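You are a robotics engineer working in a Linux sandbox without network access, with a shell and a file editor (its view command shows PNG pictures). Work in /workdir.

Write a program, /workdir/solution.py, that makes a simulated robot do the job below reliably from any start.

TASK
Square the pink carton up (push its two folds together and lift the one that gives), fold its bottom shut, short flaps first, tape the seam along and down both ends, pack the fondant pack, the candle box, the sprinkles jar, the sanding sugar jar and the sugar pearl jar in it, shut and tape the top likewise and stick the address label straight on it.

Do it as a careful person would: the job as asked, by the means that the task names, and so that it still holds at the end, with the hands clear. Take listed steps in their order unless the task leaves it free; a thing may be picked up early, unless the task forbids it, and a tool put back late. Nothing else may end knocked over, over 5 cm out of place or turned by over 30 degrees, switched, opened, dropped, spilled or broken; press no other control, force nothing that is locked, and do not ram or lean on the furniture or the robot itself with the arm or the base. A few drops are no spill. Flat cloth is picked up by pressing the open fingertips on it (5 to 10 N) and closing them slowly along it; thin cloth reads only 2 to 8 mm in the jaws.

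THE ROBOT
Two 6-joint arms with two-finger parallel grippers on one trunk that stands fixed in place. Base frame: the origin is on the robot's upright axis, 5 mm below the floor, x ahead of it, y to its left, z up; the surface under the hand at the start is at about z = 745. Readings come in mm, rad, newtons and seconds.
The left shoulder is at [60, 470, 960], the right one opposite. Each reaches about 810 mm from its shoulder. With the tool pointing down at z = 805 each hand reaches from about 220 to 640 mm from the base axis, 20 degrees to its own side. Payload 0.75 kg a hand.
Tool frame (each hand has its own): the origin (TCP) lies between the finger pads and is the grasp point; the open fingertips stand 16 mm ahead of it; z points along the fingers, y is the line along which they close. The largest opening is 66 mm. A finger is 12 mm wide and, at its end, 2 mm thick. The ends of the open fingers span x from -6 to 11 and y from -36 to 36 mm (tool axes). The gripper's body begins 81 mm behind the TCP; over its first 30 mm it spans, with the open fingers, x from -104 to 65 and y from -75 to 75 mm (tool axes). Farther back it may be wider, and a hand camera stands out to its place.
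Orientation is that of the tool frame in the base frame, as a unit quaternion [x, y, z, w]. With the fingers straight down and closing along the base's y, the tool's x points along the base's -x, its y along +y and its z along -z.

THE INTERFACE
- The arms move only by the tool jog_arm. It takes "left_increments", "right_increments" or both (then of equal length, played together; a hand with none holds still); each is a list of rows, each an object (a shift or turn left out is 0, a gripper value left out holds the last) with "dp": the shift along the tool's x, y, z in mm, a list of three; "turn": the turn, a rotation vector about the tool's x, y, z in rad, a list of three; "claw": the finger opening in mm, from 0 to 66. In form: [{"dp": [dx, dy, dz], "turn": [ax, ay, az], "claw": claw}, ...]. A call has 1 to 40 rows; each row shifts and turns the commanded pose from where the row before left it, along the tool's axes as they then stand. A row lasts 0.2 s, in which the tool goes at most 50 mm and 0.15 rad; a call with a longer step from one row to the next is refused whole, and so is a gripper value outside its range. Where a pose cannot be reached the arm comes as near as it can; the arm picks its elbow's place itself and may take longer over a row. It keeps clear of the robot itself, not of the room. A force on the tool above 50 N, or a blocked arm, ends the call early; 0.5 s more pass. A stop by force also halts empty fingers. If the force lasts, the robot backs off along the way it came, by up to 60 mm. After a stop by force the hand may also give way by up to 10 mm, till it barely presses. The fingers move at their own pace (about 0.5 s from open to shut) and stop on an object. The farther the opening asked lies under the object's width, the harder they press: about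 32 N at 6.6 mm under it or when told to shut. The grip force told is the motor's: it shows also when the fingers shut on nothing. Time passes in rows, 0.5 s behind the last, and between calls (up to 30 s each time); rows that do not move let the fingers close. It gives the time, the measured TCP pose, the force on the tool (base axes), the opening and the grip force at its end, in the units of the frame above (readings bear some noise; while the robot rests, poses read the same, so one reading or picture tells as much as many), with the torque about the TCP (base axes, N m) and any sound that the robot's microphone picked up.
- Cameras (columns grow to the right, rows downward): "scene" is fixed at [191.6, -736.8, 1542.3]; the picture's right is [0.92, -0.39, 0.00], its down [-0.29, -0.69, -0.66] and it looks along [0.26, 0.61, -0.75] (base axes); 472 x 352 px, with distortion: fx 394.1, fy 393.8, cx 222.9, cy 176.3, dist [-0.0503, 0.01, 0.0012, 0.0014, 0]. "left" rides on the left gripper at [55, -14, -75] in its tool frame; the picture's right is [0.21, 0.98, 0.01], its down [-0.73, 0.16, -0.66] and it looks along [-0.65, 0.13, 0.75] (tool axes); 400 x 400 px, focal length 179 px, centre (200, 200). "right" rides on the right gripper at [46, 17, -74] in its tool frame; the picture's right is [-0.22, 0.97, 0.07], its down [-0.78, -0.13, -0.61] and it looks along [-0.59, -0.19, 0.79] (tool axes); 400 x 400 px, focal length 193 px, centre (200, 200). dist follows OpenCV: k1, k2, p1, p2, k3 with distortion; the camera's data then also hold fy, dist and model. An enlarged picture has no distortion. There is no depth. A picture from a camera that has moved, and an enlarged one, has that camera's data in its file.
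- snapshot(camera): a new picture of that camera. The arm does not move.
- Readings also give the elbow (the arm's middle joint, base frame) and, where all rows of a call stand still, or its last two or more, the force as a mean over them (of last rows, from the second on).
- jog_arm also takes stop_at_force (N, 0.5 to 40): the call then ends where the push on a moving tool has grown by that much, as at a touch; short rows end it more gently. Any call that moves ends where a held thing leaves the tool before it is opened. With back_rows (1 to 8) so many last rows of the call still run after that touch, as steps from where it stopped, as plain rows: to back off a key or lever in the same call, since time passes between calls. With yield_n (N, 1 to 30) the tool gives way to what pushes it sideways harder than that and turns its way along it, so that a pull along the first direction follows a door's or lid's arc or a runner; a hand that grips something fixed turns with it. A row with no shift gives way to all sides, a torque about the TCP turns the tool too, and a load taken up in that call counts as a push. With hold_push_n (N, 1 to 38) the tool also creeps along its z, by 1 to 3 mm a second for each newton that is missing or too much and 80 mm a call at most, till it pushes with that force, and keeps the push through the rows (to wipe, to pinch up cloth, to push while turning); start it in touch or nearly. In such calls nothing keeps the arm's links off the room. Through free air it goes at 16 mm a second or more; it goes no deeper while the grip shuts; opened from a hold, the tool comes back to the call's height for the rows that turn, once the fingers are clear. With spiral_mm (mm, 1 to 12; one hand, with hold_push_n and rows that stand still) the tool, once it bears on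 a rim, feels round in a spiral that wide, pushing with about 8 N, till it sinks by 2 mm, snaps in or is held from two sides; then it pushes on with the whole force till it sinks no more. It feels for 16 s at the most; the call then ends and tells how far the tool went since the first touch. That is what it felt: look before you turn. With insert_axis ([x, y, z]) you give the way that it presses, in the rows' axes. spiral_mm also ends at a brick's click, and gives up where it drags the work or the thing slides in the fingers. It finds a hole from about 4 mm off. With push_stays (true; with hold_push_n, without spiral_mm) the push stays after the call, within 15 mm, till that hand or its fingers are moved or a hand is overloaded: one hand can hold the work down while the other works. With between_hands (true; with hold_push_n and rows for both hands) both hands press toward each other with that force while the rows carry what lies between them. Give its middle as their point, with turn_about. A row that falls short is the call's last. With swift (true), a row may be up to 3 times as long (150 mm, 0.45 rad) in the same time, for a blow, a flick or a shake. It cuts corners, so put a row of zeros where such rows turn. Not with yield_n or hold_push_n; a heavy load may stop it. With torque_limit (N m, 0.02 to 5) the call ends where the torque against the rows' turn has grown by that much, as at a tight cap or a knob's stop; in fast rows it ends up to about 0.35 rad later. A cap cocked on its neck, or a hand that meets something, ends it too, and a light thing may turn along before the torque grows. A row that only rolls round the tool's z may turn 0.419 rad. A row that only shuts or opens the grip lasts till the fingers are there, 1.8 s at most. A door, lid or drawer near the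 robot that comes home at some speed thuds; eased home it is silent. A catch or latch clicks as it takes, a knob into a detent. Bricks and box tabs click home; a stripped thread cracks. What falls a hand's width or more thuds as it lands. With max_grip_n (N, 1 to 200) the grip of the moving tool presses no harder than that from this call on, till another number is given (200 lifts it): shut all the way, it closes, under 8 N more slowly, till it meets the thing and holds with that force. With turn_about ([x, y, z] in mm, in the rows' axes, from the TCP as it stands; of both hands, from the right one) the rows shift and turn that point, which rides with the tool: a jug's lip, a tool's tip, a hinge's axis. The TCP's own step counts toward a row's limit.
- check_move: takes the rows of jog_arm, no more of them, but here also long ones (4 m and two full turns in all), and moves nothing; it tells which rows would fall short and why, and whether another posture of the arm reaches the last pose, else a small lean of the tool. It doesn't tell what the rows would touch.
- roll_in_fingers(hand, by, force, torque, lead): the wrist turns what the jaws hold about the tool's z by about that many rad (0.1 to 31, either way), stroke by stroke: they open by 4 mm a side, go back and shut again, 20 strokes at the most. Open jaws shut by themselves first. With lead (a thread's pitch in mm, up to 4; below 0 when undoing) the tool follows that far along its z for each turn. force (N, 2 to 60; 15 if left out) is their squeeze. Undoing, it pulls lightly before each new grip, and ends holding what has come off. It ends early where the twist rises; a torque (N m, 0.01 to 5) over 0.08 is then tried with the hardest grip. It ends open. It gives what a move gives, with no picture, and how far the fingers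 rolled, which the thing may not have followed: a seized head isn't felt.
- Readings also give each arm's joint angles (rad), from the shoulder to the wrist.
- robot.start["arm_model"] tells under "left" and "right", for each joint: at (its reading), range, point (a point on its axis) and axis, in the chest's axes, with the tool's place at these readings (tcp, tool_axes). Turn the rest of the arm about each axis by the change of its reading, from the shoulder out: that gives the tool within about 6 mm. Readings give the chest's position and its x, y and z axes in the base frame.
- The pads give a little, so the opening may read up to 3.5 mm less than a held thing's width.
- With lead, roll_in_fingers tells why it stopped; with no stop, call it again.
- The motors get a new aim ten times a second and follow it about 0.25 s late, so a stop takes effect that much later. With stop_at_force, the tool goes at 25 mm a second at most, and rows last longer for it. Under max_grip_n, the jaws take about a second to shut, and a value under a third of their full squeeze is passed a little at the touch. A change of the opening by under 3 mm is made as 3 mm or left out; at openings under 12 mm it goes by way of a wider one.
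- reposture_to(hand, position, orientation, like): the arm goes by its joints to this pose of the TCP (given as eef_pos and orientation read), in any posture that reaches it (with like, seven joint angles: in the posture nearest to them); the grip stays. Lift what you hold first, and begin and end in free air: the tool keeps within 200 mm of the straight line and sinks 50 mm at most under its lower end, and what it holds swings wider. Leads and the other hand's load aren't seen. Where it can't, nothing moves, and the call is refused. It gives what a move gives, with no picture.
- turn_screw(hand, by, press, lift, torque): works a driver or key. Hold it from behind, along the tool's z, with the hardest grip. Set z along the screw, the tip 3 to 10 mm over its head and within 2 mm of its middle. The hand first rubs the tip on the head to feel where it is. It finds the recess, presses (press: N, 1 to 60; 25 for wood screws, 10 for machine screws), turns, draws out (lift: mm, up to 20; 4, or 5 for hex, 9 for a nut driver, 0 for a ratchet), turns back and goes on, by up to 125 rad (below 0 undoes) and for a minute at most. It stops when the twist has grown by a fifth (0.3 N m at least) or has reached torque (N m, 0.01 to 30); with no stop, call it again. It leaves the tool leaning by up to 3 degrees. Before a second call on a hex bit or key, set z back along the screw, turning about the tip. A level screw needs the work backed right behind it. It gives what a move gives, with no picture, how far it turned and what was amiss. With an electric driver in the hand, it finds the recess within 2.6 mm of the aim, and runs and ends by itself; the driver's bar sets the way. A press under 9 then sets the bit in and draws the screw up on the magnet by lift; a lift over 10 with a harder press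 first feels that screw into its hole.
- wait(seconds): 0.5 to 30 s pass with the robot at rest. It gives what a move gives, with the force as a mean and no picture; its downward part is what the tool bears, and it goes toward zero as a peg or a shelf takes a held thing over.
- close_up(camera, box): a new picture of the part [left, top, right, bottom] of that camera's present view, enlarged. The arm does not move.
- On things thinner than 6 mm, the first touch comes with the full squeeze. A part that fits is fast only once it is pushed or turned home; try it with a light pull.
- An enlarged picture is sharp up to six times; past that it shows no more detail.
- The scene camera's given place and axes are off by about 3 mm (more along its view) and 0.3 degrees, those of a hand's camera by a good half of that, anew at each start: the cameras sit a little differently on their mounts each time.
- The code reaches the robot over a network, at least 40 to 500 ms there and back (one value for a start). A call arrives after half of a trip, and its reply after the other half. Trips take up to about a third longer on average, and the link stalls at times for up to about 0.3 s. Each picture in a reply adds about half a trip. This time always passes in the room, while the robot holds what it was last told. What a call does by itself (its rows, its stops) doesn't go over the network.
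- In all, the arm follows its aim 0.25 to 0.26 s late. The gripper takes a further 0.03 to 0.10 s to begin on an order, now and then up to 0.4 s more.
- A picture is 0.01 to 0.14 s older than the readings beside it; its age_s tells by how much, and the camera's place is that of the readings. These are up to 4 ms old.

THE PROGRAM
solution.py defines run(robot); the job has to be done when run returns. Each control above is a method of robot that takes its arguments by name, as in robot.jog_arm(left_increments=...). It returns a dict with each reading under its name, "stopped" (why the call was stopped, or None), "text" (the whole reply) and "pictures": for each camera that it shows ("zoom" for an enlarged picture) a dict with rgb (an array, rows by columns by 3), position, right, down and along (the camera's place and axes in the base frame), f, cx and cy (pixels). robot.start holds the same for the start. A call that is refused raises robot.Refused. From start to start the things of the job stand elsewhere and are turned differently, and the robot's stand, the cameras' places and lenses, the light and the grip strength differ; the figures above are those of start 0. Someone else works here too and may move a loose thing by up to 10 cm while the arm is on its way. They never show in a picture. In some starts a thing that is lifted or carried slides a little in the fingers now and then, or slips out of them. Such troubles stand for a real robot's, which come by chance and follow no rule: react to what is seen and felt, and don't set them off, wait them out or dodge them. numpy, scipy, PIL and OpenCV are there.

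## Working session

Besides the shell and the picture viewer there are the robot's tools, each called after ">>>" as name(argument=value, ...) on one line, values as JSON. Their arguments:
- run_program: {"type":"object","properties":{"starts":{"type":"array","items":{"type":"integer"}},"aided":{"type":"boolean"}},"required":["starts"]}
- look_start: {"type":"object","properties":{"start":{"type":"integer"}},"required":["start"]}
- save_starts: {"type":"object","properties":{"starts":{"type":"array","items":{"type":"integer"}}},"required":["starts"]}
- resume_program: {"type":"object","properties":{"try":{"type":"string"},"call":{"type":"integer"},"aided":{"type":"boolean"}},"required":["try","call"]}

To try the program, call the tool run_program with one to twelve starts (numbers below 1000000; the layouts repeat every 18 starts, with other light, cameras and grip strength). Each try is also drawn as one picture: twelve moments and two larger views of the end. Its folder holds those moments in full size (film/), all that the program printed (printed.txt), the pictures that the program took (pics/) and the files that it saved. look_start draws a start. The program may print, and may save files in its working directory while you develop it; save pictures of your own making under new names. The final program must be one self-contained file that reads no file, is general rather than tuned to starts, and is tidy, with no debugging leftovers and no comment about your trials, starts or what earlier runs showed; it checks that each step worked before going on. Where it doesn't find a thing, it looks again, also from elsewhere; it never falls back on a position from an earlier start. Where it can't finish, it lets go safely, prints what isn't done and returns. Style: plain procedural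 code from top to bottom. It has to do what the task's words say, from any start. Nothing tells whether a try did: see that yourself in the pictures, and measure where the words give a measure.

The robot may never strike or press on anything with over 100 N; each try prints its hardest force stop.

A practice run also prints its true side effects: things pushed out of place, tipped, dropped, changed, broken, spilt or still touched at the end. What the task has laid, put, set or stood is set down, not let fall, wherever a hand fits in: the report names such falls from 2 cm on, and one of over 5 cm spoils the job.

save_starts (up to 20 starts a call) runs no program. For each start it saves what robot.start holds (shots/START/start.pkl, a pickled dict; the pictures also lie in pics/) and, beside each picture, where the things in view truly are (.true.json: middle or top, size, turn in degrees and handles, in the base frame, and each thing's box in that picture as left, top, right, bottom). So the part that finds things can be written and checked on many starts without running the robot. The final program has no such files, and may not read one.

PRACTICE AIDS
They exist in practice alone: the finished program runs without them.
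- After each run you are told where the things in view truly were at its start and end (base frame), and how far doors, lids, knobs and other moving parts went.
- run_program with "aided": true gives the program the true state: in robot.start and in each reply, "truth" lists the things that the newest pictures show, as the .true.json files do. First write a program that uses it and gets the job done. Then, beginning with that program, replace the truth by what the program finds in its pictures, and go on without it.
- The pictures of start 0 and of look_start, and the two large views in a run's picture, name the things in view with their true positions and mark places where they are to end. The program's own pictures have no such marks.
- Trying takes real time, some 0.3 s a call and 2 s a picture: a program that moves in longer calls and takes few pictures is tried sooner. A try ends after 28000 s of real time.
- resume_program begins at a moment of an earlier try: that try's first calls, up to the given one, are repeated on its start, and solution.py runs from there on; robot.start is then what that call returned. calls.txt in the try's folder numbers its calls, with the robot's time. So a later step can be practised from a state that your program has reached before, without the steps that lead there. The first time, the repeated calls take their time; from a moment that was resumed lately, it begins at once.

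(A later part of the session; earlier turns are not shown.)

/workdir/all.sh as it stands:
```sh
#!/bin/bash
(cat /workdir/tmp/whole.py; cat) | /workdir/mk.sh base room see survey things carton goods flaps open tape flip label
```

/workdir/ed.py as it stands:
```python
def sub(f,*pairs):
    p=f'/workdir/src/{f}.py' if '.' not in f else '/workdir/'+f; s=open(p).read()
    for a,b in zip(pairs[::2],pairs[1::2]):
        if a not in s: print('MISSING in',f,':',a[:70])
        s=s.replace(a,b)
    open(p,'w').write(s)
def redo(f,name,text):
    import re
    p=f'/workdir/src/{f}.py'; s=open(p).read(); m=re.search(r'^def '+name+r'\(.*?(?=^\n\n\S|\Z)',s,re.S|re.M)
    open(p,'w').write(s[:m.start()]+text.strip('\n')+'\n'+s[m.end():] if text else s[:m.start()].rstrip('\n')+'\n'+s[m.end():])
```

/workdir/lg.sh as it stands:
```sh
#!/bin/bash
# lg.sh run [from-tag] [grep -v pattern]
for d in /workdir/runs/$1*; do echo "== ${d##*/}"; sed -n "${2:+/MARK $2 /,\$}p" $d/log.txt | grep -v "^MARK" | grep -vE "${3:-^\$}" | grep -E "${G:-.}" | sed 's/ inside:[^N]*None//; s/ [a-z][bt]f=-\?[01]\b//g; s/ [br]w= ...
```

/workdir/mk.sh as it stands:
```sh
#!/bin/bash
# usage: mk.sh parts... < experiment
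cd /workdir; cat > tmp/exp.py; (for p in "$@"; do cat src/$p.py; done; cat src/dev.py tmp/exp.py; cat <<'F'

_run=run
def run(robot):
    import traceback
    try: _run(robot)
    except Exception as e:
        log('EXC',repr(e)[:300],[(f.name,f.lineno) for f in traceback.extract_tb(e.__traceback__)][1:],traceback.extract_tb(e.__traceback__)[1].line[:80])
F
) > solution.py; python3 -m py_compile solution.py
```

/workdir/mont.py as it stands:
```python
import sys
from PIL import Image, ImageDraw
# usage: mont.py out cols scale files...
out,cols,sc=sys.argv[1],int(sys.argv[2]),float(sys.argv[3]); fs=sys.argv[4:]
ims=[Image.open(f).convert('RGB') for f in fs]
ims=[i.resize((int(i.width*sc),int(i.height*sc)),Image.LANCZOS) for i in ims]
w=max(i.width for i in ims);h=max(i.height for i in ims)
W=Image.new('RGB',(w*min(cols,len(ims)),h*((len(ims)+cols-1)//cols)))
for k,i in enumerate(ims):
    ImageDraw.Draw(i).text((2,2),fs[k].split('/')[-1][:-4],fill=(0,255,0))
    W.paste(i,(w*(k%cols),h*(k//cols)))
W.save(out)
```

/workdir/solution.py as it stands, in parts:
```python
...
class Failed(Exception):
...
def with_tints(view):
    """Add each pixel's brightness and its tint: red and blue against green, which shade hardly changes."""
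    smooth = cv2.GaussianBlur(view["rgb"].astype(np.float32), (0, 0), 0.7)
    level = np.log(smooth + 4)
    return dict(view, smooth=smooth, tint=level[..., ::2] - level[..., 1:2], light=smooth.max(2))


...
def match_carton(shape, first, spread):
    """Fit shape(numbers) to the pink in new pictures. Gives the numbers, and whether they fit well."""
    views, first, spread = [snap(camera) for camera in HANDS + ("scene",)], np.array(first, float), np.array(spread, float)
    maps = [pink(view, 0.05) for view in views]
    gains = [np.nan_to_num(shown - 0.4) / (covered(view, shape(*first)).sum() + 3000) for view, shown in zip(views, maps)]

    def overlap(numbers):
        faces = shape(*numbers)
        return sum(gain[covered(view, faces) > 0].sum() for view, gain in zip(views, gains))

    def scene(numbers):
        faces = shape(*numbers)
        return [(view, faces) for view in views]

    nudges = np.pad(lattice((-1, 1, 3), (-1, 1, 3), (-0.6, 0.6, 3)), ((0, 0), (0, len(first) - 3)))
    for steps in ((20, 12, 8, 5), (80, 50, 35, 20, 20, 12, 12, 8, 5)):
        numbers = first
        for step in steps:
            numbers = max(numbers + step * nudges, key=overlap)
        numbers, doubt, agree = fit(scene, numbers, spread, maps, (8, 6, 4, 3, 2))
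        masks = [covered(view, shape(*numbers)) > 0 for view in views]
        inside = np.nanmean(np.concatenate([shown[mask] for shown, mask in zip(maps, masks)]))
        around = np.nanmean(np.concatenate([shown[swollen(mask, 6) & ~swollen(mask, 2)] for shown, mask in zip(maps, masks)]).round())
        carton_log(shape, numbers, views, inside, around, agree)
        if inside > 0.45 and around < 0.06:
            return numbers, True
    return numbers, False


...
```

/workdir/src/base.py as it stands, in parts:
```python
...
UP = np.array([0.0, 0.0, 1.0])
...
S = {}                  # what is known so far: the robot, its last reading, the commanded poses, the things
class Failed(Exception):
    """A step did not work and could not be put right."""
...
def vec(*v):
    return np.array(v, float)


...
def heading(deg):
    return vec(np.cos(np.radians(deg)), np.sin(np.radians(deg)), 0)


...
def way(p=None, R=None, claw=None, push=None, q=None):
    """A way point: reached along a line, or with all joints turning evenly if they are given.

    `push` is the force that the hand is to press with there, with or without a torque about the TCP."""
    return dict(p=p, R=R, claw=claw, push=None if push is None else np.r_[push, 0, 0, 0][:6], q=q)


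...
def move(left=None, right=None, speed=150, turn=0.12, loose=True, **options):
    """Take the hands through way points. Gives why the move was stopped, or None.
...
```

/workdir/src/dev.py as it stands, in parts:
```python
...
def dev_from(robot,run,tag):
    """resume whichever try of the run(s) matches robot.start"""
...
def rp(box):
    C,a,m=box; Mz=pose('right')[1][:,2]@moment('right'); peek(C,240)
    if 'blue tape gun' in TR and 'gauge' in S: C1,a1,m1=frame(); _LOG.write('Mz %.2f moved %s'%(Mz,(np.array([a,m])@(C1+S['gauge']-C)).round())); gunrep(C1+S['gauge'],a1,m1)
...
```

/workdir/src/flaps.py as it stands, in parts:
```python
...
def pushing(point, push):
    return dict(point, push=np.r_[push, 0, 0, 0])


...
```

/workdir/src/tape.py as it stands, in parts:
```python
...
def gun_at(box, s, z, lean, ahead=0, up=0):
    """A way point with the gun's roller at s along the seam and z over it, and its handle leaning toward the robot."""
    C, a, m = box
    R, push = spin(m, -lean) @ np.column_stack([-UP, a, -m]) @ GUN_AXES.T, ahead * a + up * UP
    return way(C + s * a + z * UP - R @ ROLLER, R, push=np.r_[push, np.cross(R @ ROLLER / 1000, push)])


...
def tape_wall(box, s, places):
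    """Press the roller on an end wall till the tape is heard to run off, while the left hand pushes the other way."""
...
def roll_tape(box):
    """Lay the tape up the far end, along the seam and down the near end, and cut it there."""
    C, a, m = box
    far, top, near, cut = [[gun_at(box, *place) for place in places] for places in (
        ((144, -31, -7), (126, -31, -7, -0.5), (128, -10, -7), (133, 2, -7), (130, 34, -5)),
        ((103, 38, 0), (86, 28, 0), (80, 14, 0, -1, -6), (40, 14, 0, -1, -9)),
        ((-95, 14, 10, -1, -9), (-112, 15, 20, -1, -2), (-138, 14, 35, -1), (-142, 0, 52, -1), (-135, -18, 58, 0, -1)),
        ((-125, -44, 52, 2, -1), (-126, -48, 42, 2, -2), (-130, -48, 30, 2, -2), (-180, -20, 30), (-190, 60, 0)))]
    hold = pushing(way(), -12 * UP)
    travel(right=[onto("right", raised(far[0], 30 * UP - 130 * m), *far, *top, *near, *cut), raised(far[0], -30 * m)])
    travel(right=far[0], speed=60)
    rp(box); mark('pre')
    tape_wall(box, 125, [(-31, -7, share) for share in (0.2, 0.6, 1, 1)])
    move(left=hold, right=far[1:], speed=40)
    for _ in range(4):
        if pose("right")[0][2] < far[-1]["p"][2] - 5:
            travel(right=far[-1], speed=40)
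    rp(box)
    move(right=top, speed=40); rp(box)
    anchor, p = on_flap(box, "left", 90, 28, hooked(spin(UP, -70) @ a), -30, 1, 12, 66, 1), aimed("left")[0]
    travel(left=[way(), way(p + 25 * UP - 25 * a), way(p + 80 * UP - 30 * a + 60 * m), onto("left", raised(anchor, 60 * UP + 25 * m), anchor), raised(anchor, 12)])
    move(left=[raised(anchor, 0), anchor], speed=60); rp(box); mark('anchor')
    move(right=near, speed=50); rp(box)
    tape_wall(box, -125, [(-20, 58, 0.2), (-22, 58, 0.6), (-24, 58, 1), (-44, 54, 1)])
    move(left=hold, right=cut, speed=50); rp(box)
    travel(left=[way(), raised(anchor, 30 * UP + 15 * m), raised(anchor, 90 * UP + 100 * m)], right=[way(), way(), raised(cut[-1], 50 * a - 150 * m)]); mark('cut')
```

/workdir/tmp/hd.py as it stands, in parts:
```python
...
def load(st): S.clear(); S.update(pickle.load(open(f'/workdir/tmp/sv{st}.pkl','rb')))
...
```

>>> resume_program(try="106_start6", call=137, aided=true)

```text
start 6: the program ran to its end; ended at 369 s after 63 calls; force stops 0; side effects: none; picture: runs/108_start6/film.png
truly, at the start (base frame, mm): pink carton middle [432.0, -75.0, 740.0], turned -91.0 degrees; fondant pack middle [306.0, 216.0, 754.0], turned 5.0 degrees; pink carton inside top [387.0, -74.0, 817.0], turned -91.0 degrees; candle box middle [445.0, 245.0, 751.0], turned 86.0 degrees; sprinkles jar middle [333.0, 128.0, 772.0], turned -109.0 degrees; sanding sugar jar middle [458.0, 92.0, 772.0], turned 113.0 degrees; sugar pearl jar middle [368.0, 320.0, 772.0], turned 46.0 degrees; address label middle [582.0, 206.0, 813.0], turned -80.0 degrees; pink carton left bottom flap middle [348.0, -38.0, 747.0], turned to 0.0 degrees (shut 90.0, open 0.0); pink carton front bottom flap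 middle [343.0, -73.0, 740.0], turned to 0.0 degrees (shut 90.0, open 0.0); pink carton back bottom flap middle [339.0, -223.0, 749.0], turned to 0.0 degrees (shut 90.0, open 0.0); pink carton left wall middle [433.0, -40.0, 747.0], turned to 2.0 degrees (shut 90.0, open 0.0); pink carton back wall middle [428.0, -225.0, 749.0], turned to 178.0 degrees (shut 90.0, open 0.0); pink carton left top flap middle [518.0, -42.0, 747.0], turned to 0.0 degrees (shut 90.0, open 0.0); pink carton front top flap middle [521.0, -78.0, 740.0], turned to 0.0 degrees (shut 90.0, open 0.0); label feeder middle [608.0, 210.0, 776.0], turned -80.0 degrees
truly, at the end (base frame, mm): pink carton middle [406.0, -238.0, 791.0], turned 167.0 degrees; fondant pack middle [306.0, 216.0, 754.0], turned 5.0 degrees; pink carton inside top [424.0, -163.0, 746.0], turned 167.0 degrees; candle box middle [445.0, 245.0, 751.0], turned 86.0 degrees; sprinkles jar middle [333.0, 128.0, 772.0], turned -109.0 degrees; sanding sugar jar middle [458.0, 92.0, 772.0], turned 113.0 degrees; sugar pearl jar middle [368.0, 320.0, 772.0], turned 46.0 degrees; address label middle [582.0, 206.0, 813.0], turned -80.0 degrees; pink carton front top flap middle [406.0, -238.0, 880.0], turned to 0.3 degrees (shut 90.0, open 0.0); pink carton right top flap middle [314.0, -137.0, 876.0], turned to 0.0 degrees (shut 90.0, open 0.0); pink carton back top flap middle [440.0, -88.0, 880.0], turned to 0.3 degrees (shut 90.0, open 0.0); pink carton left top flap middle [532.0, -188.0, 876.0], turned to -0.0 degrees (shut 90.0, open 0.0); pink carton right wall middle [314.0, -137.0, 791.0], turned to 89.2 degrees (shut 90.0, open 0.0); pink carton back wall middle [440.0, -88.0, 791.0], turned to 90.8 degrees (shut 90.0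, open 0.0); pink carton right bottom flap middle [351.0, -145.0, 744.0], turned to 90.0 degrees (shut 90.0, open 0.0); pink carton front bottom flap middle [415.0, -201.0, 740.0], turned to 90.2 degrees (shut 90.0, open 0.0)
truly, parts that move: pink carton left bottom flap turns from 90 (shut) to 0 (open) degrees: 0 at the start, 0 to 90.1 on the way, 90 at the end; pink carton front bottom flap turns from 90 (shut) to 0 (open) degrees: 0 at the start, 0 to 90.4 on the way, 90.2 at the end; pink carton back bottom flap turns from 90 (shut) to 0 (open) degrees: 0 at the start, -1.2 to 90.3 on the way, 90.3 at the end; pink carton left wall turns from 90 (shut) to 0 (open) degrees: 2 at the start, 2 to 89.2 on the way, 89.2 at the end; pink carton back wall turns from 90 (shut) to 0 (open) degrees: 178 at the start, 90.8 to 178 on the way, 90.8 at the end; pink carton left top flap turns from 90 (shut) to 0 (open) degrees: 0 at the start, 0 to 0 on the way, -0 at the end; pink carton front top flap turns from 90 (shut) to 0 (open) degrees: 0 at the start, 0 to 1.3 on the way, 0.3 at the end; pink carton right bottom flap turns from 90 (shut) to 0 (open) degrees: 90 at the start, 90 to 90.3 on the way, 90 at the end
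```

```bash
cd /workdir && W=150 ./lg.sh 108 "" "seen|swing|restate|TRUE bbf=(84|90) fbf=90"
```

```text
== 108_start6
[141] carton [423 -162 -11 89 86 84 90 88] err [-0.3 0.4 0.4] 89 in 0.90 out 0.01 [34 46 68]
[148] gun | r p[552 -467 762] e[1 0 0] F[2 1 6] w21.8
Mz 0.00 moved [0 -1] roller [144.3 -1 -33.6] in hand [1 1 -1] [0.8 -20 0.6] lean -7.7 skew 1.1 cant 0.2
 [153] heard: rip
Mz -0.81 moved [0 -1] roller [128.2 2.1 -41.2] in hand [-2 7 3] [-0.3 -19.4 -1.5] lean -7.2 skew -0.5 cant -0.1
Mz 0.06 moved [0 -1] roller [134.2 4.6 29.4] in hand [-1 5 1] [0.1 -19.7 -0.6] lean -4.8 skew 0.5 cant -0.4
 [160] heard: snap, rip, rip
Mz 0.30 moved [0 -1] roller [46.9 5.9 16.3] in hand [-1 4 4] [-2 -19.5 -0.8] lean 1.0 skew -2.7 cant -0.9
Mz 0.27 moved [-1 1] roller [44.9 4.5 16.4] in hand [-1 3 3] [-1.6 -19.6 -0.6] lean 0.7 skew -1.5 cant -0.8
 [165] heard: rip, rip, rip
Mz 0.44 moved [-1 1] roller [-131.5 -3.4 -18.9] in hand [-2 4 1] [0.1 -19.9 -0.1] lean 56.6 skew 0.6 cant 0.2
Mz 0.58 moved [2 2] roller [-128.1 -1.7 -46 ] in hand [2 -11 1] [-1.6 -20.5 4.1] lean 50.4 skew -1.7 cant -1.0
Mz 0.65 moved [1 3] roller [-127 -2.6 -49.8] in hand [2 -15 2] [-2.1 -20.4 5.3] lean 49.3 skew -2.0 cant -1.2
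Mz 0.59 moved [2 2] roller [-127.5 -1.4 -49.1] in hand [2 -17 3] [-1.7 -20 5.7] lean 49.6 skew -1.9 cant -1.0
 [174] heard: rip
Mz 0.65 moved [2 2] roller [-126.5 -0.4 -51.2] in hand [1 -19 5] [-1.3 -19.3 6.6] lean 48.8 skew -1.3 cant -1.2
 [176] heard: snap
Mz -0.02 moved [2 2] roller [-212.5 2.3 73.6] in hand [5 -21 8] [-2.5 -18.9 7 ] lean -6.9 skew -1.3 cant -2.0
[187] carton [425 -155 -12 90 90 89 82 88] err [-0.6 0.5 -0.1] 89 in 0.71 out 0.01 [86 96 88]
None
[189] | l p[446 -59 932] e[2 3 -7] F[-10 24 3] w0.0 | r p[401 -242 938] e[-5 4 0] F[-4 -12 -7] w65.9
None
[191] | l p[436 -69 926] e[3 4 -13] F[10 6 -6] w0.0 | r p[390 -251 938] e[-5 5 -1] F[3 -10 -7] w65.9
None
[193] | l p[435 -72 820] e[6 5 4] F[-5 24 12] w0.0 | r p[393 -252 811] e[0 4 3] F[-8 -16 11] w65.9
[200] carton [417 -162 -13 91 3 2 0 2] err [-0.4 -0.1 0.2] 89 in 0.82 out 0.02 [99 95 108]
[200] TRUE fbf=90 rbf=90 carton:[406 -238 791] y167 t90
END ok
pre=152 anchor=164 cut=178 btaped=183 btape=183 flip=196 set2=200 
```

```bash
cd /workdir && for r in 075 087 093 094 095 096 097 098 102 103; do echo -n "$r: "; cat runs/${r}_*/log.txt | python3 -c "
import sys,re
o=[]
for l in sys.stdin:
    m=re.search(r'roller \[(.*?)\] in hand',l)
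    if m: r=[float(x) for x in m[1].split()]; o.append('(%d,%d)'%(r[0],r[2]))
    m=re.search(r'heard: ([a-z, ]*)',l)
    if m and ('rip' in m[1] or 'snap' in m[1]): o.append(m[1].replace(' ',''))
print(' '.join(o[:26]))"; done; python3 mont.py tmp/a.png 2 1.0 runs/108_start6/p0161.png runs/108_start6/p0183.png
```

```text
075: (146,-83) rip (83,15) (81,15) rip,rip,rip,rip rip (-125,-65) snap (-199,55)
087: (135,-92) rip (84,15) (83,15) rip,rip,rip,rip rip (-126,-67) snap (-205,59)
093: (145,-79) rip (97,-16) rip (84,-17) (-104,-51) (-178,56)
094: (150,-59) (132,-67) (144,31) rip (77,16) (76,16) rip,rip,rip (-86,16) rip (-122,-50) snap (-186,65)
095: (127,-66) (121,-64) (111,-62) (105,-60) (96,-58) (86,-53) (86,-43) (86,-35) (86,-25) (86,-15)
096: (139,-59) (127,-66) (126,-66) (126,-66) (125,-65) (126,-67) (126,-68) (127,-67) (126,-65) (126,-57) (126,-48) (130,-41) (131,-36)
097: (128,-80) (128,-80) (128,-79) (126,-79) (127,-77) (128,-76) (136,-69) (142,-71) (149,-70) (157,-71) (166,-71) (180,-71)
098: (126,-41) (125,-29) (127,-31) (126,-31) (128,-31) (126,-30) (128,-32) (127,-28) (128,-20) (135,-17) (128,-69) (127,-64) (126,-58) (128,-51) (127,-44) (128,-36) (126,-23) (140,-22) (126,-40) (127,-40) (128,-41) (127,-40) (126,-39) (139,-32)
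102: 
103: 
```

View /workdir/tmp/a.png

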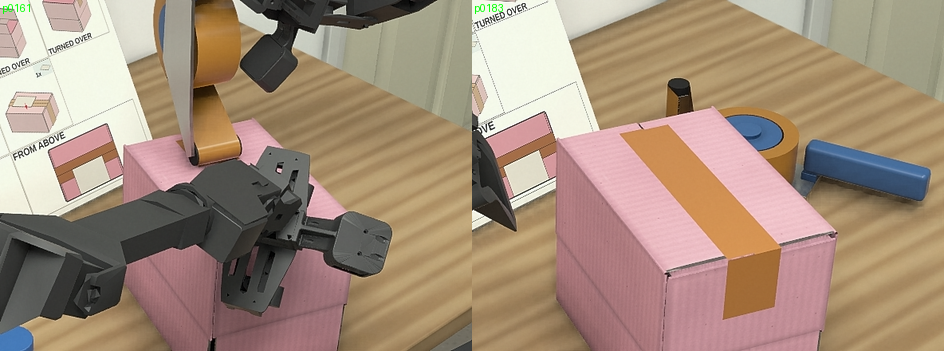

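```bash
cd /workdir && ./all.sh <<'E'
def run(robot):
    dev_from(robot,'108_start','pre'); box=(vec(*S['standing'][:2],S['table']+S['height']),heading(S['standing'][2]),heading(S['standing'][2]+90))
    tape_wall(box, 125, [(-31, -7, share) for share in (0.2, 0.6, 1, 1)])
    for z in (-22,-12,-3):
        move(right=[gun_at(box,125,z,-7,-3.5,-1)]*2,left=pushing(way(),2*box[1]-12*UP),speed=30); rp(box)
    for p in ((128,2,-7),(130,28,-5),(108,32,0),(98,24,0),(96,14,0,-1,-6),(80,14,0,-1,-8),(40,14,0,-1,-9)):
        move(left=pushing(way(),-12*UP),right=[gun_at(box,*p)]*2,speed=40); rp(box)
E
```

```text
(no output)
```

>>> resume_program(try="108_start6", call=152, aided=true)

```text
start 6: the program ran to its end; ended at 287 s after 22 calls; force stops 0; side effects: order carton front bottom is still touched; order gun is still touched; picture: runs/109_start6/film.png
truly, at the start (base frame, mm): pink carton middle [432.0, -75.0, 740.0], turned -91.0 degrees; fondant pack middle [306.0, 216.0, 754.0], turned 5.0 degrees; pink carton inside top [387.0, -74.0, 817.0], turned -91.0 degrees; candle box middle [445.0, 245.0, 751.0], turned 86.0 degrees; sprinkles jar middle [333.0, 128.0, 772.0], turned -109.0 degrees; sanding sugar jar middle [458.0, 92.0, 772.0], turned 113.0 degrees; sugar pearl jar middle [368.0, 320.0, 772.0], turned 46.0 degrees; address label middle [582.0, 206.0, 813.0], turned -80.0 degrees; pink carton left bottom flap middle [348.0, -38.0, 747.0], turned to 0.0 degrees (shut 90.0, open 0.0); pink carton front bottom flap middle [343.0, -73.0, 740.0], turned to 0.0 degrees (shut 90.0, open 0.0); pink carton back bottom flap middle [339.0, -223.0, 749.0], turned to 0.0 degrees (shut 90.0, open 0.0); pink carton left wall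 middle [433.0, -40.0, 747.0], turned to 2.0 degrees (shut 90.0, open 0.0); pink carton back wall middle [428.0, -225.0, 749.0], turned to 178.0 degrees (shut 90.0, open 0.0); pink carton left top flap middle [518.0, -42.0, 747.0], turned to 0.0 degrees (shut 90.0, open 0.0); pink carton front top flap middle [521.0, -78.0, 740.0], turned to 0.0 degrees (shut 90.0, open 0.0); label feeder middle [608.0, 210.0, 776.0], turned -80.0 degrees
truly, at the end (base frame, mm): pink carton middle [413.0, -239.0, 865.0], turned -11.0 degrees; fondant pack middle [306.0, 216.0, 754.0], turned 5.0 degrees; pink carton inside top [428.0, -164.0, 909.0], turned -11.0 degrees; candle box middle [445.0, 245.0, 751.0], turned 86.0 degrees; sprinkles jar middle [333.0, 128.0, 772.0], turned -109.0 degrees; sanding sugar jar middle [458.0, 92.0, 772.0], turned 113.0 degrees; sugar pearl jar middle [368.0, 320.0, 772.0], turned 46.0 degrees; address label middle [582.0, 206.0, 813.0], turned -80.0 degrees; pink carton left wall middle [320.0, -142.0, 865.0], turned to 89.2 degrees (shut 90.0, open 0.0); pink carton left bottom flap middle [357.0, -150.0, 911.0], turned to 90.1 degrees (shut 90.0, open 0.0); blue tape gun middle [524.0, -181.0, 1071.0], turned 63.0 degrees; pink carton back bottom flap middle [438.0, -126.0, 916.0], turned to 89.8 degrees (shut 90.0, open 0.0); pink carton front bottom flap middle [421.0, -202.0, 915.0], turned to 90.4 degrees (shut 90.0, open 0.0); pink carton left top flap middle [320.0, -142.0, 780.0], turned to -0.0 degrees (shut 90.0, open 0.0); pink carton back wall middle [445.0, -89.0, 865.0], turned to 90.8 degrees (shut 90.0, open 0.0); pink carton back top flap middle [445.0, -88.0, 776.0], turned to -0.7 degrees (shut 90.0, open 0.0)
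truly, parts that move: pink carton left bottom flap turns from 90 (shut) to 0 (open) degrees: 0 at the start, 0 to 90.1 on the way, 90.1 at the end; pink carton front bottom flap turns from 90 (shut) to 0 (open) degrees: 0 at the start, 0 to 90.4 on the way, 90.4 at the end; pink carton back bottom flap turns from 90 (shut) to 0 (open) degrees: 0 at the start, 0 to 89.8 on the way, 89.8 at the end; pink carton left wall turns from 90 (shut) to 0 (open) degrees: 2 at the start, 2 to 89.2 on the way, 89.2 at the end; pink carton back wall turns from 90 (shut) to 0 (open) degrees: 178 at the start, 90.8 to 178 on the way, 90.8 at the end; pink carton left top flap turns from 90 (shut) to 0 (open) degrees: 0 at the start, 0 to 0 on the way, -0 at the end; pink carton front top flap turns from 90 (shut) to 0 (open) degrees: 0 at the start, 0 to 0 on the way, 0 at the end; pink carton back top flap turns from 90 (shut) to 0 (open) degrees: -0.5 at the start, -0.7 to -0.5 on the way, -0.7 at the end
```

```bash
cd /workdir && W=150 ./lg.sh 109 "" "seen|swing|restate|TRUE bbf=(84|90) fbf=90";  python3 mont.py tmp/a.png 2 1.0 $(ls runs/109_start6/p0*.png | tail -5 | head -1) $(ls runs/109_start6/p0*.png | tail -1)
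```

```text
== 109_start6
 [153] heard: rip
Mz -0.82 moved [0 -1] roller [128.2 2.1 -41.2] in hand [-2 7 3] [-0.3 -19.4 -1.5] lean -7.2 skew -0.5 cant -0.1
 [155] heard: rip
Mz -0.74 moved [0 -1] roller [127 5.6 -32 ] in hand [-2 11 3] [0.7 -18.9 -2.3] lean -7.3 skew 1.1 cant -0.7
Mz -0.76 moved [0 -1] roller [128.4 5.8 -22.7] in hand [-3 12 3] [0.6 -18.9 -2.9] lean -6.7 skew 1.1 cant -0.7
Mz -0.77 moved [0 -1] roller [127.2 7.1 -13.2] in hand [-3 12 4] [-0.2 -18.8 -2.6] lean -7.2 skew 0.6 cant -0.7
Mz 0.20 moved [0 -1] roller [135.4 7.2 -7 ] in hand [-3 12 3] [1.3 -18.9 -2.4] lean -5.4 skew 1.6 cant -0.8
Mz -0.01 moved [0 -1] roller [138.8 9.8 17.3] in hand [-4 11 5] [-1 -18.6 -2.5] lean -3.5 skew -1.0 cant -0.9
Mz 0.14 moved [0 -1] roller [112.7 16.2 24.3] in hand [-5 6 14] [-4.5 -16.7 -1.6] lean -0.1 skew -4.8 cant -2.9
Mz 0.16 moved [0 -1] roller [104.2 10 23.8] in hand [-4 6 9] [-0.8 -17.3 -1.1] lean 0.7 skew -0.9 cant -3.0
 [169] heard: rip
Mz 0.31 moved [0 -1] roller [100.4 11.6 17 ] in hand [-4 5 9] [-0.5 -17.4 -0.9] lean 0.3 skew -1.1 cant -3.0
 [171] heard: rip
Mz 0.24 moved [0 -1] roller [86.7 10.4 16.7] in hand [-4 4 8] [-0.6 -17.5 -0.7] lean 0.9 skew -0.8 cant -3.0
 [173] heard: rip
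Mz 0.24 moved [0 -1] roller [48.3 12.4 17.7] in hand [-3 4 11] [-3.1 -17.5 -0.9] lean 1.0 skew -3.9 cant -3.0
```

View /workdir/tmp/a.png

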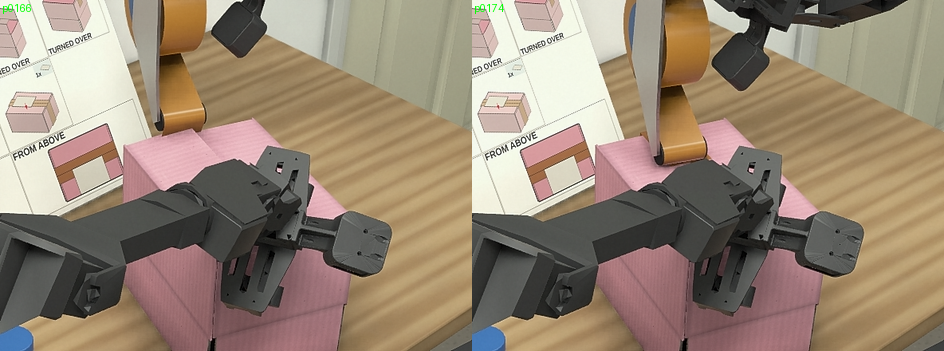

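```bash
cd /workdir && python3 - <<'E'
from ed import *
redo('tape','tape_wall','''def tape_wall(box, s, first, then):
    """Roll along an end wall, harder each time till the tape is heard to run off, and then on from there.

    The places give the roller's height, the gun's lean and the share of the push. The left hand pushes the other way."""
    def roll(places, press):
        move(right=[gun_at(box, s, z, lean, -np.sign(s) * share * press, -share) for z, lean, share in places],
             left=[pushing(way(), np.sign(s) * max(share * press - 1.5, 0) * box[1] - 12 * UP) for _, _, share in places], speed=30)
        rp(box)

    for press in (3, 3.5, 4, 4.7, 5.5, 6.5, 8):
        roll(first, press)
        if "rip" in S["heard"]:
            return roll(then, press + 0.5)
    raise Failed("the tape did not stick to the carton's end")
''')
sub('tape','((144, -31, -7), (126, -31, -7, -0.5), (128, -10, -7), (133, 2, -7), (130, 34, -5)),','((144, -31, -7), (128, 2, -7), (130, 36, -5)),',
'((103, 38, 0), (86, 28, 0), (80, 14, 0, -1, -6), (40, 14, 0, -1, -9)),','((100, 40, 0), (94, 28, 0), (93, 14, 0, 0, -6), (80, 14, 0, -1, -8), (40, 14, 0, -1, -9)),',
'[(-31, -7, share) for share in (0.2, 0.6, 1, 1)])','[(-31, -7, share) for share in (0.2, 0.6, 1, 1)], [(-30, -7, 1), (-3, -7, 1)])',
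'(-24, 58, 1), (-44, 54, 1)])','(-24, 58, 1), (-38, 56, 1)], [(-42, 56, 1)])')
E
cat src/goods.py; W=150 ./lg.sh 094 set2 "seen|swing|restate" | head -20
```

```text
# ---------------------------------------------------------------- the goods

GRIP_FORCE = {"fondant pack": 5, "candle box": 6, "red jar": 15, "blue jar": 15, "white jar": 15}
TILTS = (0, -20, 20, -35, 35, -45, 45)
PLACES = {"fondant pack": (0, -8), "candle box": (0, -8), "red jar": (64, -34), "blue jar": (64, 36), "white jar": (-64, 0)}


def carton_blocks(box, folds):
    """The carton's body and its upper flaps, which are folded in by the angles given."""
    C, a, m = box
    height = C[2] - S["table"]
    blocks = [block(C - height / 2 * UP, np.column_stack([a, m, UP]), (226, 156, height))]
    for flap, angle in folds.items():
        out, side, hinge, length = flap_hinge(box, flap)
        ray = spin(np.cross(out, UP), angle) @ UP
        blocks.append(block(hinge + 37.5 * ray, np.column_stack([side, ray, np.cross(side, ray)]), (length, 75, 12)))
    return blocks


def grip_point(thing):
    return thing["centre"] + (thing["size"][2] / 2 - (5 if thing["round"] else 1)) * UP


def best_grip(hand, thing, others, tilts):
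    """The clearest way for a hand to take a thing from above, as its merit and the tool's axes."""
    p, grips = grip_point(thing), [(-1000, None)]
    for yaw in range(0, 360, 15) if thing["round"] else (0, 22, -22, 180, 202, 158):
        for tilt in tilts:
            R = aim(-UP, x=spin(UP, yaw) @ thing["axes"][:, 0]) @ spin(vec(0, 1, 0), tilt)
            if reaches(hand, way(p - 80 * R[:, 2], R), way(p, R), way(p + 60 * UP, R)):
                room = gaps(np.vstack([hand_points(p - back * R[:, 2], R, 66) for back in (0, 30, 60)]), others).min()
                grips.append((min(room, 25) - 0.15 * abs(tilt) - 0.2 * max(stretch(hand, p, R) - 570, 0)
                              - abs(posture(hand, way(p, R))[5]) - 12 * (yaw % 15 > 0), R))
    return max(grips, key=lambda grip: grip[0])


def aloft(hand, p, R, height):
    """A way point above p, drawn in toward the shoulder as far as the arm needs."""
    p, inward = vec(p[0], p[1], max(p[2], S["table"] + height)), unit(vec(60 - p[0], 470 * SIDE[hand] - p[1], 0))
    while stretch(hand, p, R) > 585:
        p = p + 5 * inward
    return way(p, R)


def holds(hand, thing):
    return abs(opening(hand) - thing["size"][1]) < 11


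def pick(hand, name, tilts):
    """Look at a thing from close above, take it and lift it. Gives the tool's axes, or None if that did not work."""
    thing = S["things"][name]
    p, R = grip_point(thing), best_grip(hand, thing, obstacles(name), tilts)[1]
    if R is None:
        raise Failed(f"the {name} is out of reach")
    over = way(p - 80 * R[:, 2], R, 66)
    travel(**{hand: [aloft(hand, *aimed(hand), 210), onto(hand, dict(aloft(hand, over["p"], R, 210), claw=66), over), over]})
    look_for(name, hand)
    turned = 0 if thing["round"] else wrap(bearing(S["things"][name]["axes"][:, 0]) - bearing(thing["axes"][:, 0]), 180)
    thing, R = S["things"][name], spin(UP, turned) @ R
    if np.linalg.norm(grip_point(thing) - p) > 12 or abs(turned) > 10:
        return None
    p = grip_point(thing)
    travel(**{hand: way(p - 40 * R[:, 2], R)})
    move(**{hand: [way(p), way()]}, speed=90)
    move(**{hand: [way(claw=0)] + [way()] * 4}, max_grip_n=GRIP_FORCE[name])
    rep('grip ' + name, hand)
    if holds(hand, thing):
        move(**{hand: way(p + 50 * UP)}, speed=120)
    if holds(hand, thing):
        note(name, np.r_[p[:2], bearing(R[:, 1]) + 90, S["seen"][name][3:]])
        return R
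    let_go(hand, 66)
    return None


def let_go(hand, claw):
    p, R = aimed(hand)
    move(**{hand: [way(claw=claw), way(), way(p - 50 * R[:, 2]), aloft(hand, p - 50 * R[:, 2], R, 210)]}, speed=120, max_grip_n=200)


def put(hand, name, p, R, height):
    """Carry a thing to p and set it down. Tells whether it was still in the fingers there."""
    above = way(p + 50 * UP, R)
    travel(**{hand: [aloft(hand, *aimed(hand), height), onto(hand, aloft(hand, p, R, height), above), above]})
    arrived = holds(hand, S["things"][name])
    if arrived:
        move(**{hand: [way(p), way()]}, speed=60)
    rep('put', hand)
    let_go(hand, min(S["things"][name]["size"][1] + 10, 66))
    return arrived


def ease(name):
    """How well each hand can take a thing where it stands."""
    return {hand: best_grip(hand, S["things"][name], obstacles(name), TILTS)[0] for hand in HANDS}


def shift(name, spots):
    """Take a thing to the best of the spots: each is a place on the table, its merit and the turns allowed there."""
    grips = ease(name)
    hand, other = HANDS if grips["left"] > min(grips["right"], 0) else HANDS[::-1]
    stand_back([other])
    R = pick(hand, name, TILTS)
    if R is not None:
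        thing, others, ways = S["things"][name], obstacles(name), []
        body = lattice((-0.5, 0.5, 4), (-0.5, 0.5, 3), (0, 0.5, 2)) * thing["size"] @ thing["axes"].T
        for spot, merit, yaws in sorted(spots, key=lambda spot: -spot[1]):
            if ways and merit + 24 < max(w[0] for w in ways):
                break
            centre = vec(spot[0], spot[1], thing["centre"][2])
            p = grip_point(dict(thing, centre=centre))
            for yaw in yaws:
                turned = yaw - bearing(thing["axes"][:, 0])
                Q = spin(UP, turned)
                if reaches(hand, way(p - 50 * Q @ R[:, 2], Q @ R), way(p + 50 * UP, Q @ R), way(p, Q @ R)):
                    room = gaps(np.vstack([centre + body @ Q.T] + [hand_points(p + up * UP, Q @ R, 60) for up in (0, 40)]), others).min()
                    ways.append((min(room, 25, 8 * room - 21) + merit - abs(posture(hand, way(p, Q @ R))[5]), p, turned))
        merit, p, turned = max(ways, key=lambda w: w[0], default=(0, grip_point(thing), 0))
        log('shift', name, hand, round(merit), p)
        if put(hand, name, p + UP, spin(UP, turned) @ R, thing["size"][2] + 95):
            note(name, np.r_[p[:2], S["seen"][name][2] + turned, S["seen"][name][3:]])
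        look_for(name, hand)
    stand_back([hand])


def free_spots(name, zones):
    """Spots on the left of the table, the better the farther they lie from the zones."""
    half, height = S["things"][name]["size"][[0, 2]] * (0.5, 1)
    places = lattice((200, 640, 19), (0, 440, 19), (S["table"] + min(height, 60), 0, 1))
    places = places[(on_table(places) > half + 10) & (gaps(places, obstacles(name)) > half + 8)]
    merits = (0.2 * np.minimum(gaps(places, zones + [handover_zone()]), 70) - 60 * (gaps(places, zones) < half + 8)
              - 0.02 * np.linalg.norm(places[:, :2] - (330, 200), axis=1))
    return [(place, merit, range(0, 360, 30)) for place, merit in zip(places, merits)]


def clear(zones, but=None):
    """Take the goods that stand in the zones to the side."""
    for _ in range(10):
        names = [name for name in GRIP_FORCE if name in S["things"] and name != but and gaps(footprint(S["things"][name]), zones).min() < 0]
        if not names:
            return
        name = max(names, key=lambda name: max(ease(name).values()))
        shift(name, free_spots(name, zones))
    raise Failed("no room could be made on the table")


def handover_zone():
    """Where the left hand sets the goods down for the right one."""
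    return block((max(307, S["edge"] + 39), 50, S["table"]), spin(UP, -15), (100, 90, 200))


def hand_over(name):
    """Bring a thing to where the right hand can take it from straight above."""
    thing, zones = S["things"][name], [handover_zone()]
    if max(ease(name).values()) < 3:
        zones.append(dict(thing, size=thing["size"] + (40, 110, 0)))
    clear(zones, name)
    places = zones[0]["centre"] + lattice((-40, 35, 6), (-30, 15, 4), (thing["size"][2] / 2, 0, 1)) @ zones[0]["axes"].T
    yaws = S["yaw"] + 90 + np.arange(0, 360, 30 if thing["round"] else 180)
    merits = [best_grip("right", dict(thing, centre=place, axes=spin(UP, yaws[0])), obstacles(name), (0,))[0] for place in places]
    shift(name, [(place, 20 + 2 * min(merit, 18), yaws) for place, merit, inside in zip(places, merits, on_table(places)) if inside > 28]
          + free_spots(name, [thing]))


def pack():
    floor = 8
    for name in GRIP_FORCE:
        for _ in range(8):
            box = C, a, m = see_carton()
            S["carton blocks"] = carton_blocks(box, dict(zip(FLAPS, S["standing"][4:])))
            stand_back(["left"])
            if best_grip("right", S["things"][name], obstacles(name), (0,))[0] < 6:
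                hand_over(name)
            elif pick("right", name, (0,)) is not None:
                thing = S["things"][name]
                p = C + PLACES[name][0] * a + PLACES[name][1] * m
                p[2] = grip_point(thing)[2] + (8 if thing["round"] else floor)
                if put("right", name, p, aim(-UP, x=-m), thing["size"][2] + 180):
                    break
                look_for(name, "right")
        else:
            raise Failed(f"the {name} could not be packed")
        floor += S["things"].pop(name)["size"][2]
        mark(name.split()[0])
    S["carton blocks"] = []
    stand_back()
== 094_start6
[195] carton [416 -160 -15 90 4 1 1 2] err [-0.5 0 -0 ] 90 in 0.83 out 0.01 [98 90 109]
[195] TRUE fbf=90 rbf=90 carton:[403 -235 791] y165 t90
[203] carton [413 -166 -14 90 2 -56 1 -47] err [-0.4 0.3 0.2] 90 in 0.86 out 0.02 [88 65 102]
[203] TRUE fbf=90 rbf=90 btf=-54 ftf=-46 carton:[401 -241 791] y166 t90
[210] carton [491 -197 -4 90 -37 -54 -37 -47] err [-0.8 0.7 0.1] 90 in 0.86 out 0.03 [88 91 86]
[210] TRUE fbf=90 rbf=90 btf=-54 ftf=-46 ltf=-10 rtf=-37 carton:[493 -275 791] y176 t90
[218] grip fondant pack | l p[301 218 766] e[2 2 -3] F[0 0 2] w46.1
shift fondant pack left 80 [275.1 27.5 769.7]
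[221] put | l p[276 28 768] e[1 1 -2] F[2 -1 1] w45.9
[229] carton [491 -198 -4 91 -37 -55 -36 -46] err [-0.8 0.4 0.1] 90 in 0.85 out 0.02 [83 92 85]
[229] TRUE fbf=90 rbf=90 btf=-54 ftf=-46 ltf=-10 rtf=-37 carton:[493 -275 791] y176 t90
[236] grip fondant pack | r p[272 27 766] e[-2 -2 -3] F[-1 -2 2] w45.2
[239] put | r p[489 -204 778] e[-1 1 1] F[-2 -2 1] w45.2
[244] carton [492 -198 -4 91 -38 -56 -35 -47] err [0 0.2 -0 ] 90 in 0.82 out 0.02 [83 92 87]
[244] TRUE fbf=90 rbf=90 btf=-54 ftf=-46 ltf=-10 rtf=-37 carton:[493 -275 791] y176 t90
[252] grip candle box | l p[439 246 764] e[0 0 -1] F[-2 1 3] w42.1
shift candle box left 80 [289.6 23.6 765.2]
[255] put | l p[289 23 765] e[-1 0 -1] F[1 -2 3] w42.1
[263] carton [492 -198 -4 91 -38 -55 -36 -47] err [-0.4 0.4 -0.1] 90 in 0.81 out 0.02 [82 90 86]
```

```bash
cd /workdir && python3 - <<'E'
from ed import *
sub('carton','''            numbers = max(numbers + step * nudges, key=overlap)
''','''            numbers = max(numbers + step * nudges, key=overlap)
        for fold in np.eye(len(first))[4:]:
            numbers = numbers + fold * max(range(-90, 61, 10), key=lambda by: overlap(numbers + by * fold) - abs(by) / 8000 - (numbers @ fold + by > 95))
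''')
E
./all.sh <<'E'
E
cat > tmp/vf.py <<'E'
import os,sys,glob,time; os.chdir('/tmp')
exec(open('/workdir/solution.py').read())
log=lambda *a:0
def carton_log(shape,n,views,i,a,ag): S['ia']=(round(float(i),2),round(float(a),2))
for d in sys.argv[1:]:
  for run in sorted(glob.glob(f'/workdir/runs/{d}*')):
    S.update(pickle.load(open(sorted(glob.glob(run+'/state_*.pkl'),key=os.path.getmtime)[-1],'rb'))[1])
    for f in sorted(glob.glob(run+'/v*.pkl'))[:int(os.environ.get('N',5))]:
        name,n,h,views,tr=pickle.load(open(f,'rb'))
        if len(n)<8: continue
        S['height']=h; V={v['camera']:with_tints(v) for v in views}; snap=V.get
        first=n.copy(); first[4:]=[90 if x>70 else 0 if abs(x)<15 else -45 for x in n[4:]]
        t=time.time(); m,ok=match_carton(standing_faces,first,(12,12,5,3,5,5,5,5))
        e='bottom' if h>150 else 'top'; n0=max(t['n'] for t in tr.values())
        print(f[14:],m[4:].round(),ok,*S['ia'],' '.join(f"{k[0]}={t['now']:.0f}" for k,t in sorted(tr.items()) if e+' flap' in k and t['n']>n0-3),'%.1fs'%(time.time()-t))
E
python3 -W ignore tmp/vf.py 094 105 106 108
```

```text
Traceback (most recent call last):
  File "/workdir/tmp/vf.py", line 2, in <module>
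    exec(open('/workdir/solution.py').read())
    ~~~~^^^^^^^^^^^^^^^^^^^^^^^^^^^^^^^^^^^^^
  File "<string>", line 1793, in <module>
NameError: name 'run' is not defined
```

```bash
cd /workdir && cat mk.sh; ./all.sh <<'E'
def run(robot): pass
E
python3 -W ignore tmp/vf.py 094 105 106 108
```

```text
#!/bin/bash
# usage: mk.sh parts... < experiment
cd /workdir; cat > tmp/exp.py; (for p in "$@"; do cat src/$p.py; done; cat src/dev.py tmp/exp.py; cat <<'F'

_run=run
def run(robot):
    import traceback
    try: _run(robot)
    except Exception as e:
        log('EXC',repr(e)[:300],[(f.name,f.lineno) for f in traceback.extract_tb(e.__traceback__)][1:],traceback.extract_tb(e.__traceback__)[1].line[:80])
F
) > solution.py; python3 -m py_compile solution.py
094_start6/v0137.pkl [89. 90. 90. 90.] True 0.96 0.01 b=90 f=90 l=90 r=90 0.2s
094_start6/v0178.pkl [88. 88. 89. 88.] True 0.73 0.02 b=90 f=90 l=90 r=90 0.1s
094_start6/v0191.pkl [3. 1. 1. 1.] True 0.83 0.01 b=0 f=1 l=-0 r=0 0.1s
094_start6/v0195.pkl [4. 1. 1. 2.] True 0.83 0.01 b=0 f=1 l=-0 r=0 0.1s
094_start6/v0203.pkl [  2. -56.   1. -47.] True 0.86 0.02 b=-54 f=-46 l=-0 r=0 0.1s
105_start6/v0136.pkl [90. 91. 90. 54.] True 0.9 0.01 b=90 f=53 l=90 r=90 0.1s
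106_start6/v0130.pkl [90. 88. 90. 88.] True 0.84 0.0 b=90 f=90 l=90 r=90 0.1s
106_start6/v0141.pkl [90. 85. 89. 88.] True 0.89 0.01 b=84 f=90 l=90 r=90 0.1s
106_start6/v0182.pkl [88. 51. 84. 49.] True 0.84 0.02 b=53 f=47 l=87 r=88 0.1s
108_start6/v0141.pkl [86. 84. 90. 88.] True 0.9 0.01 b=84 f=90 l=90 r=90 0.1s
108_start6/v0187.pkl [89. 89. 90. 88.] True 0.71 0.01 b=90 f=90 l=90 r=90 0.1s
108_start6/v0200.pkl [3. 2. 0. 2.] True 0.82 0.02 b=0 f=0 l=-0 r=0 0.1s
```

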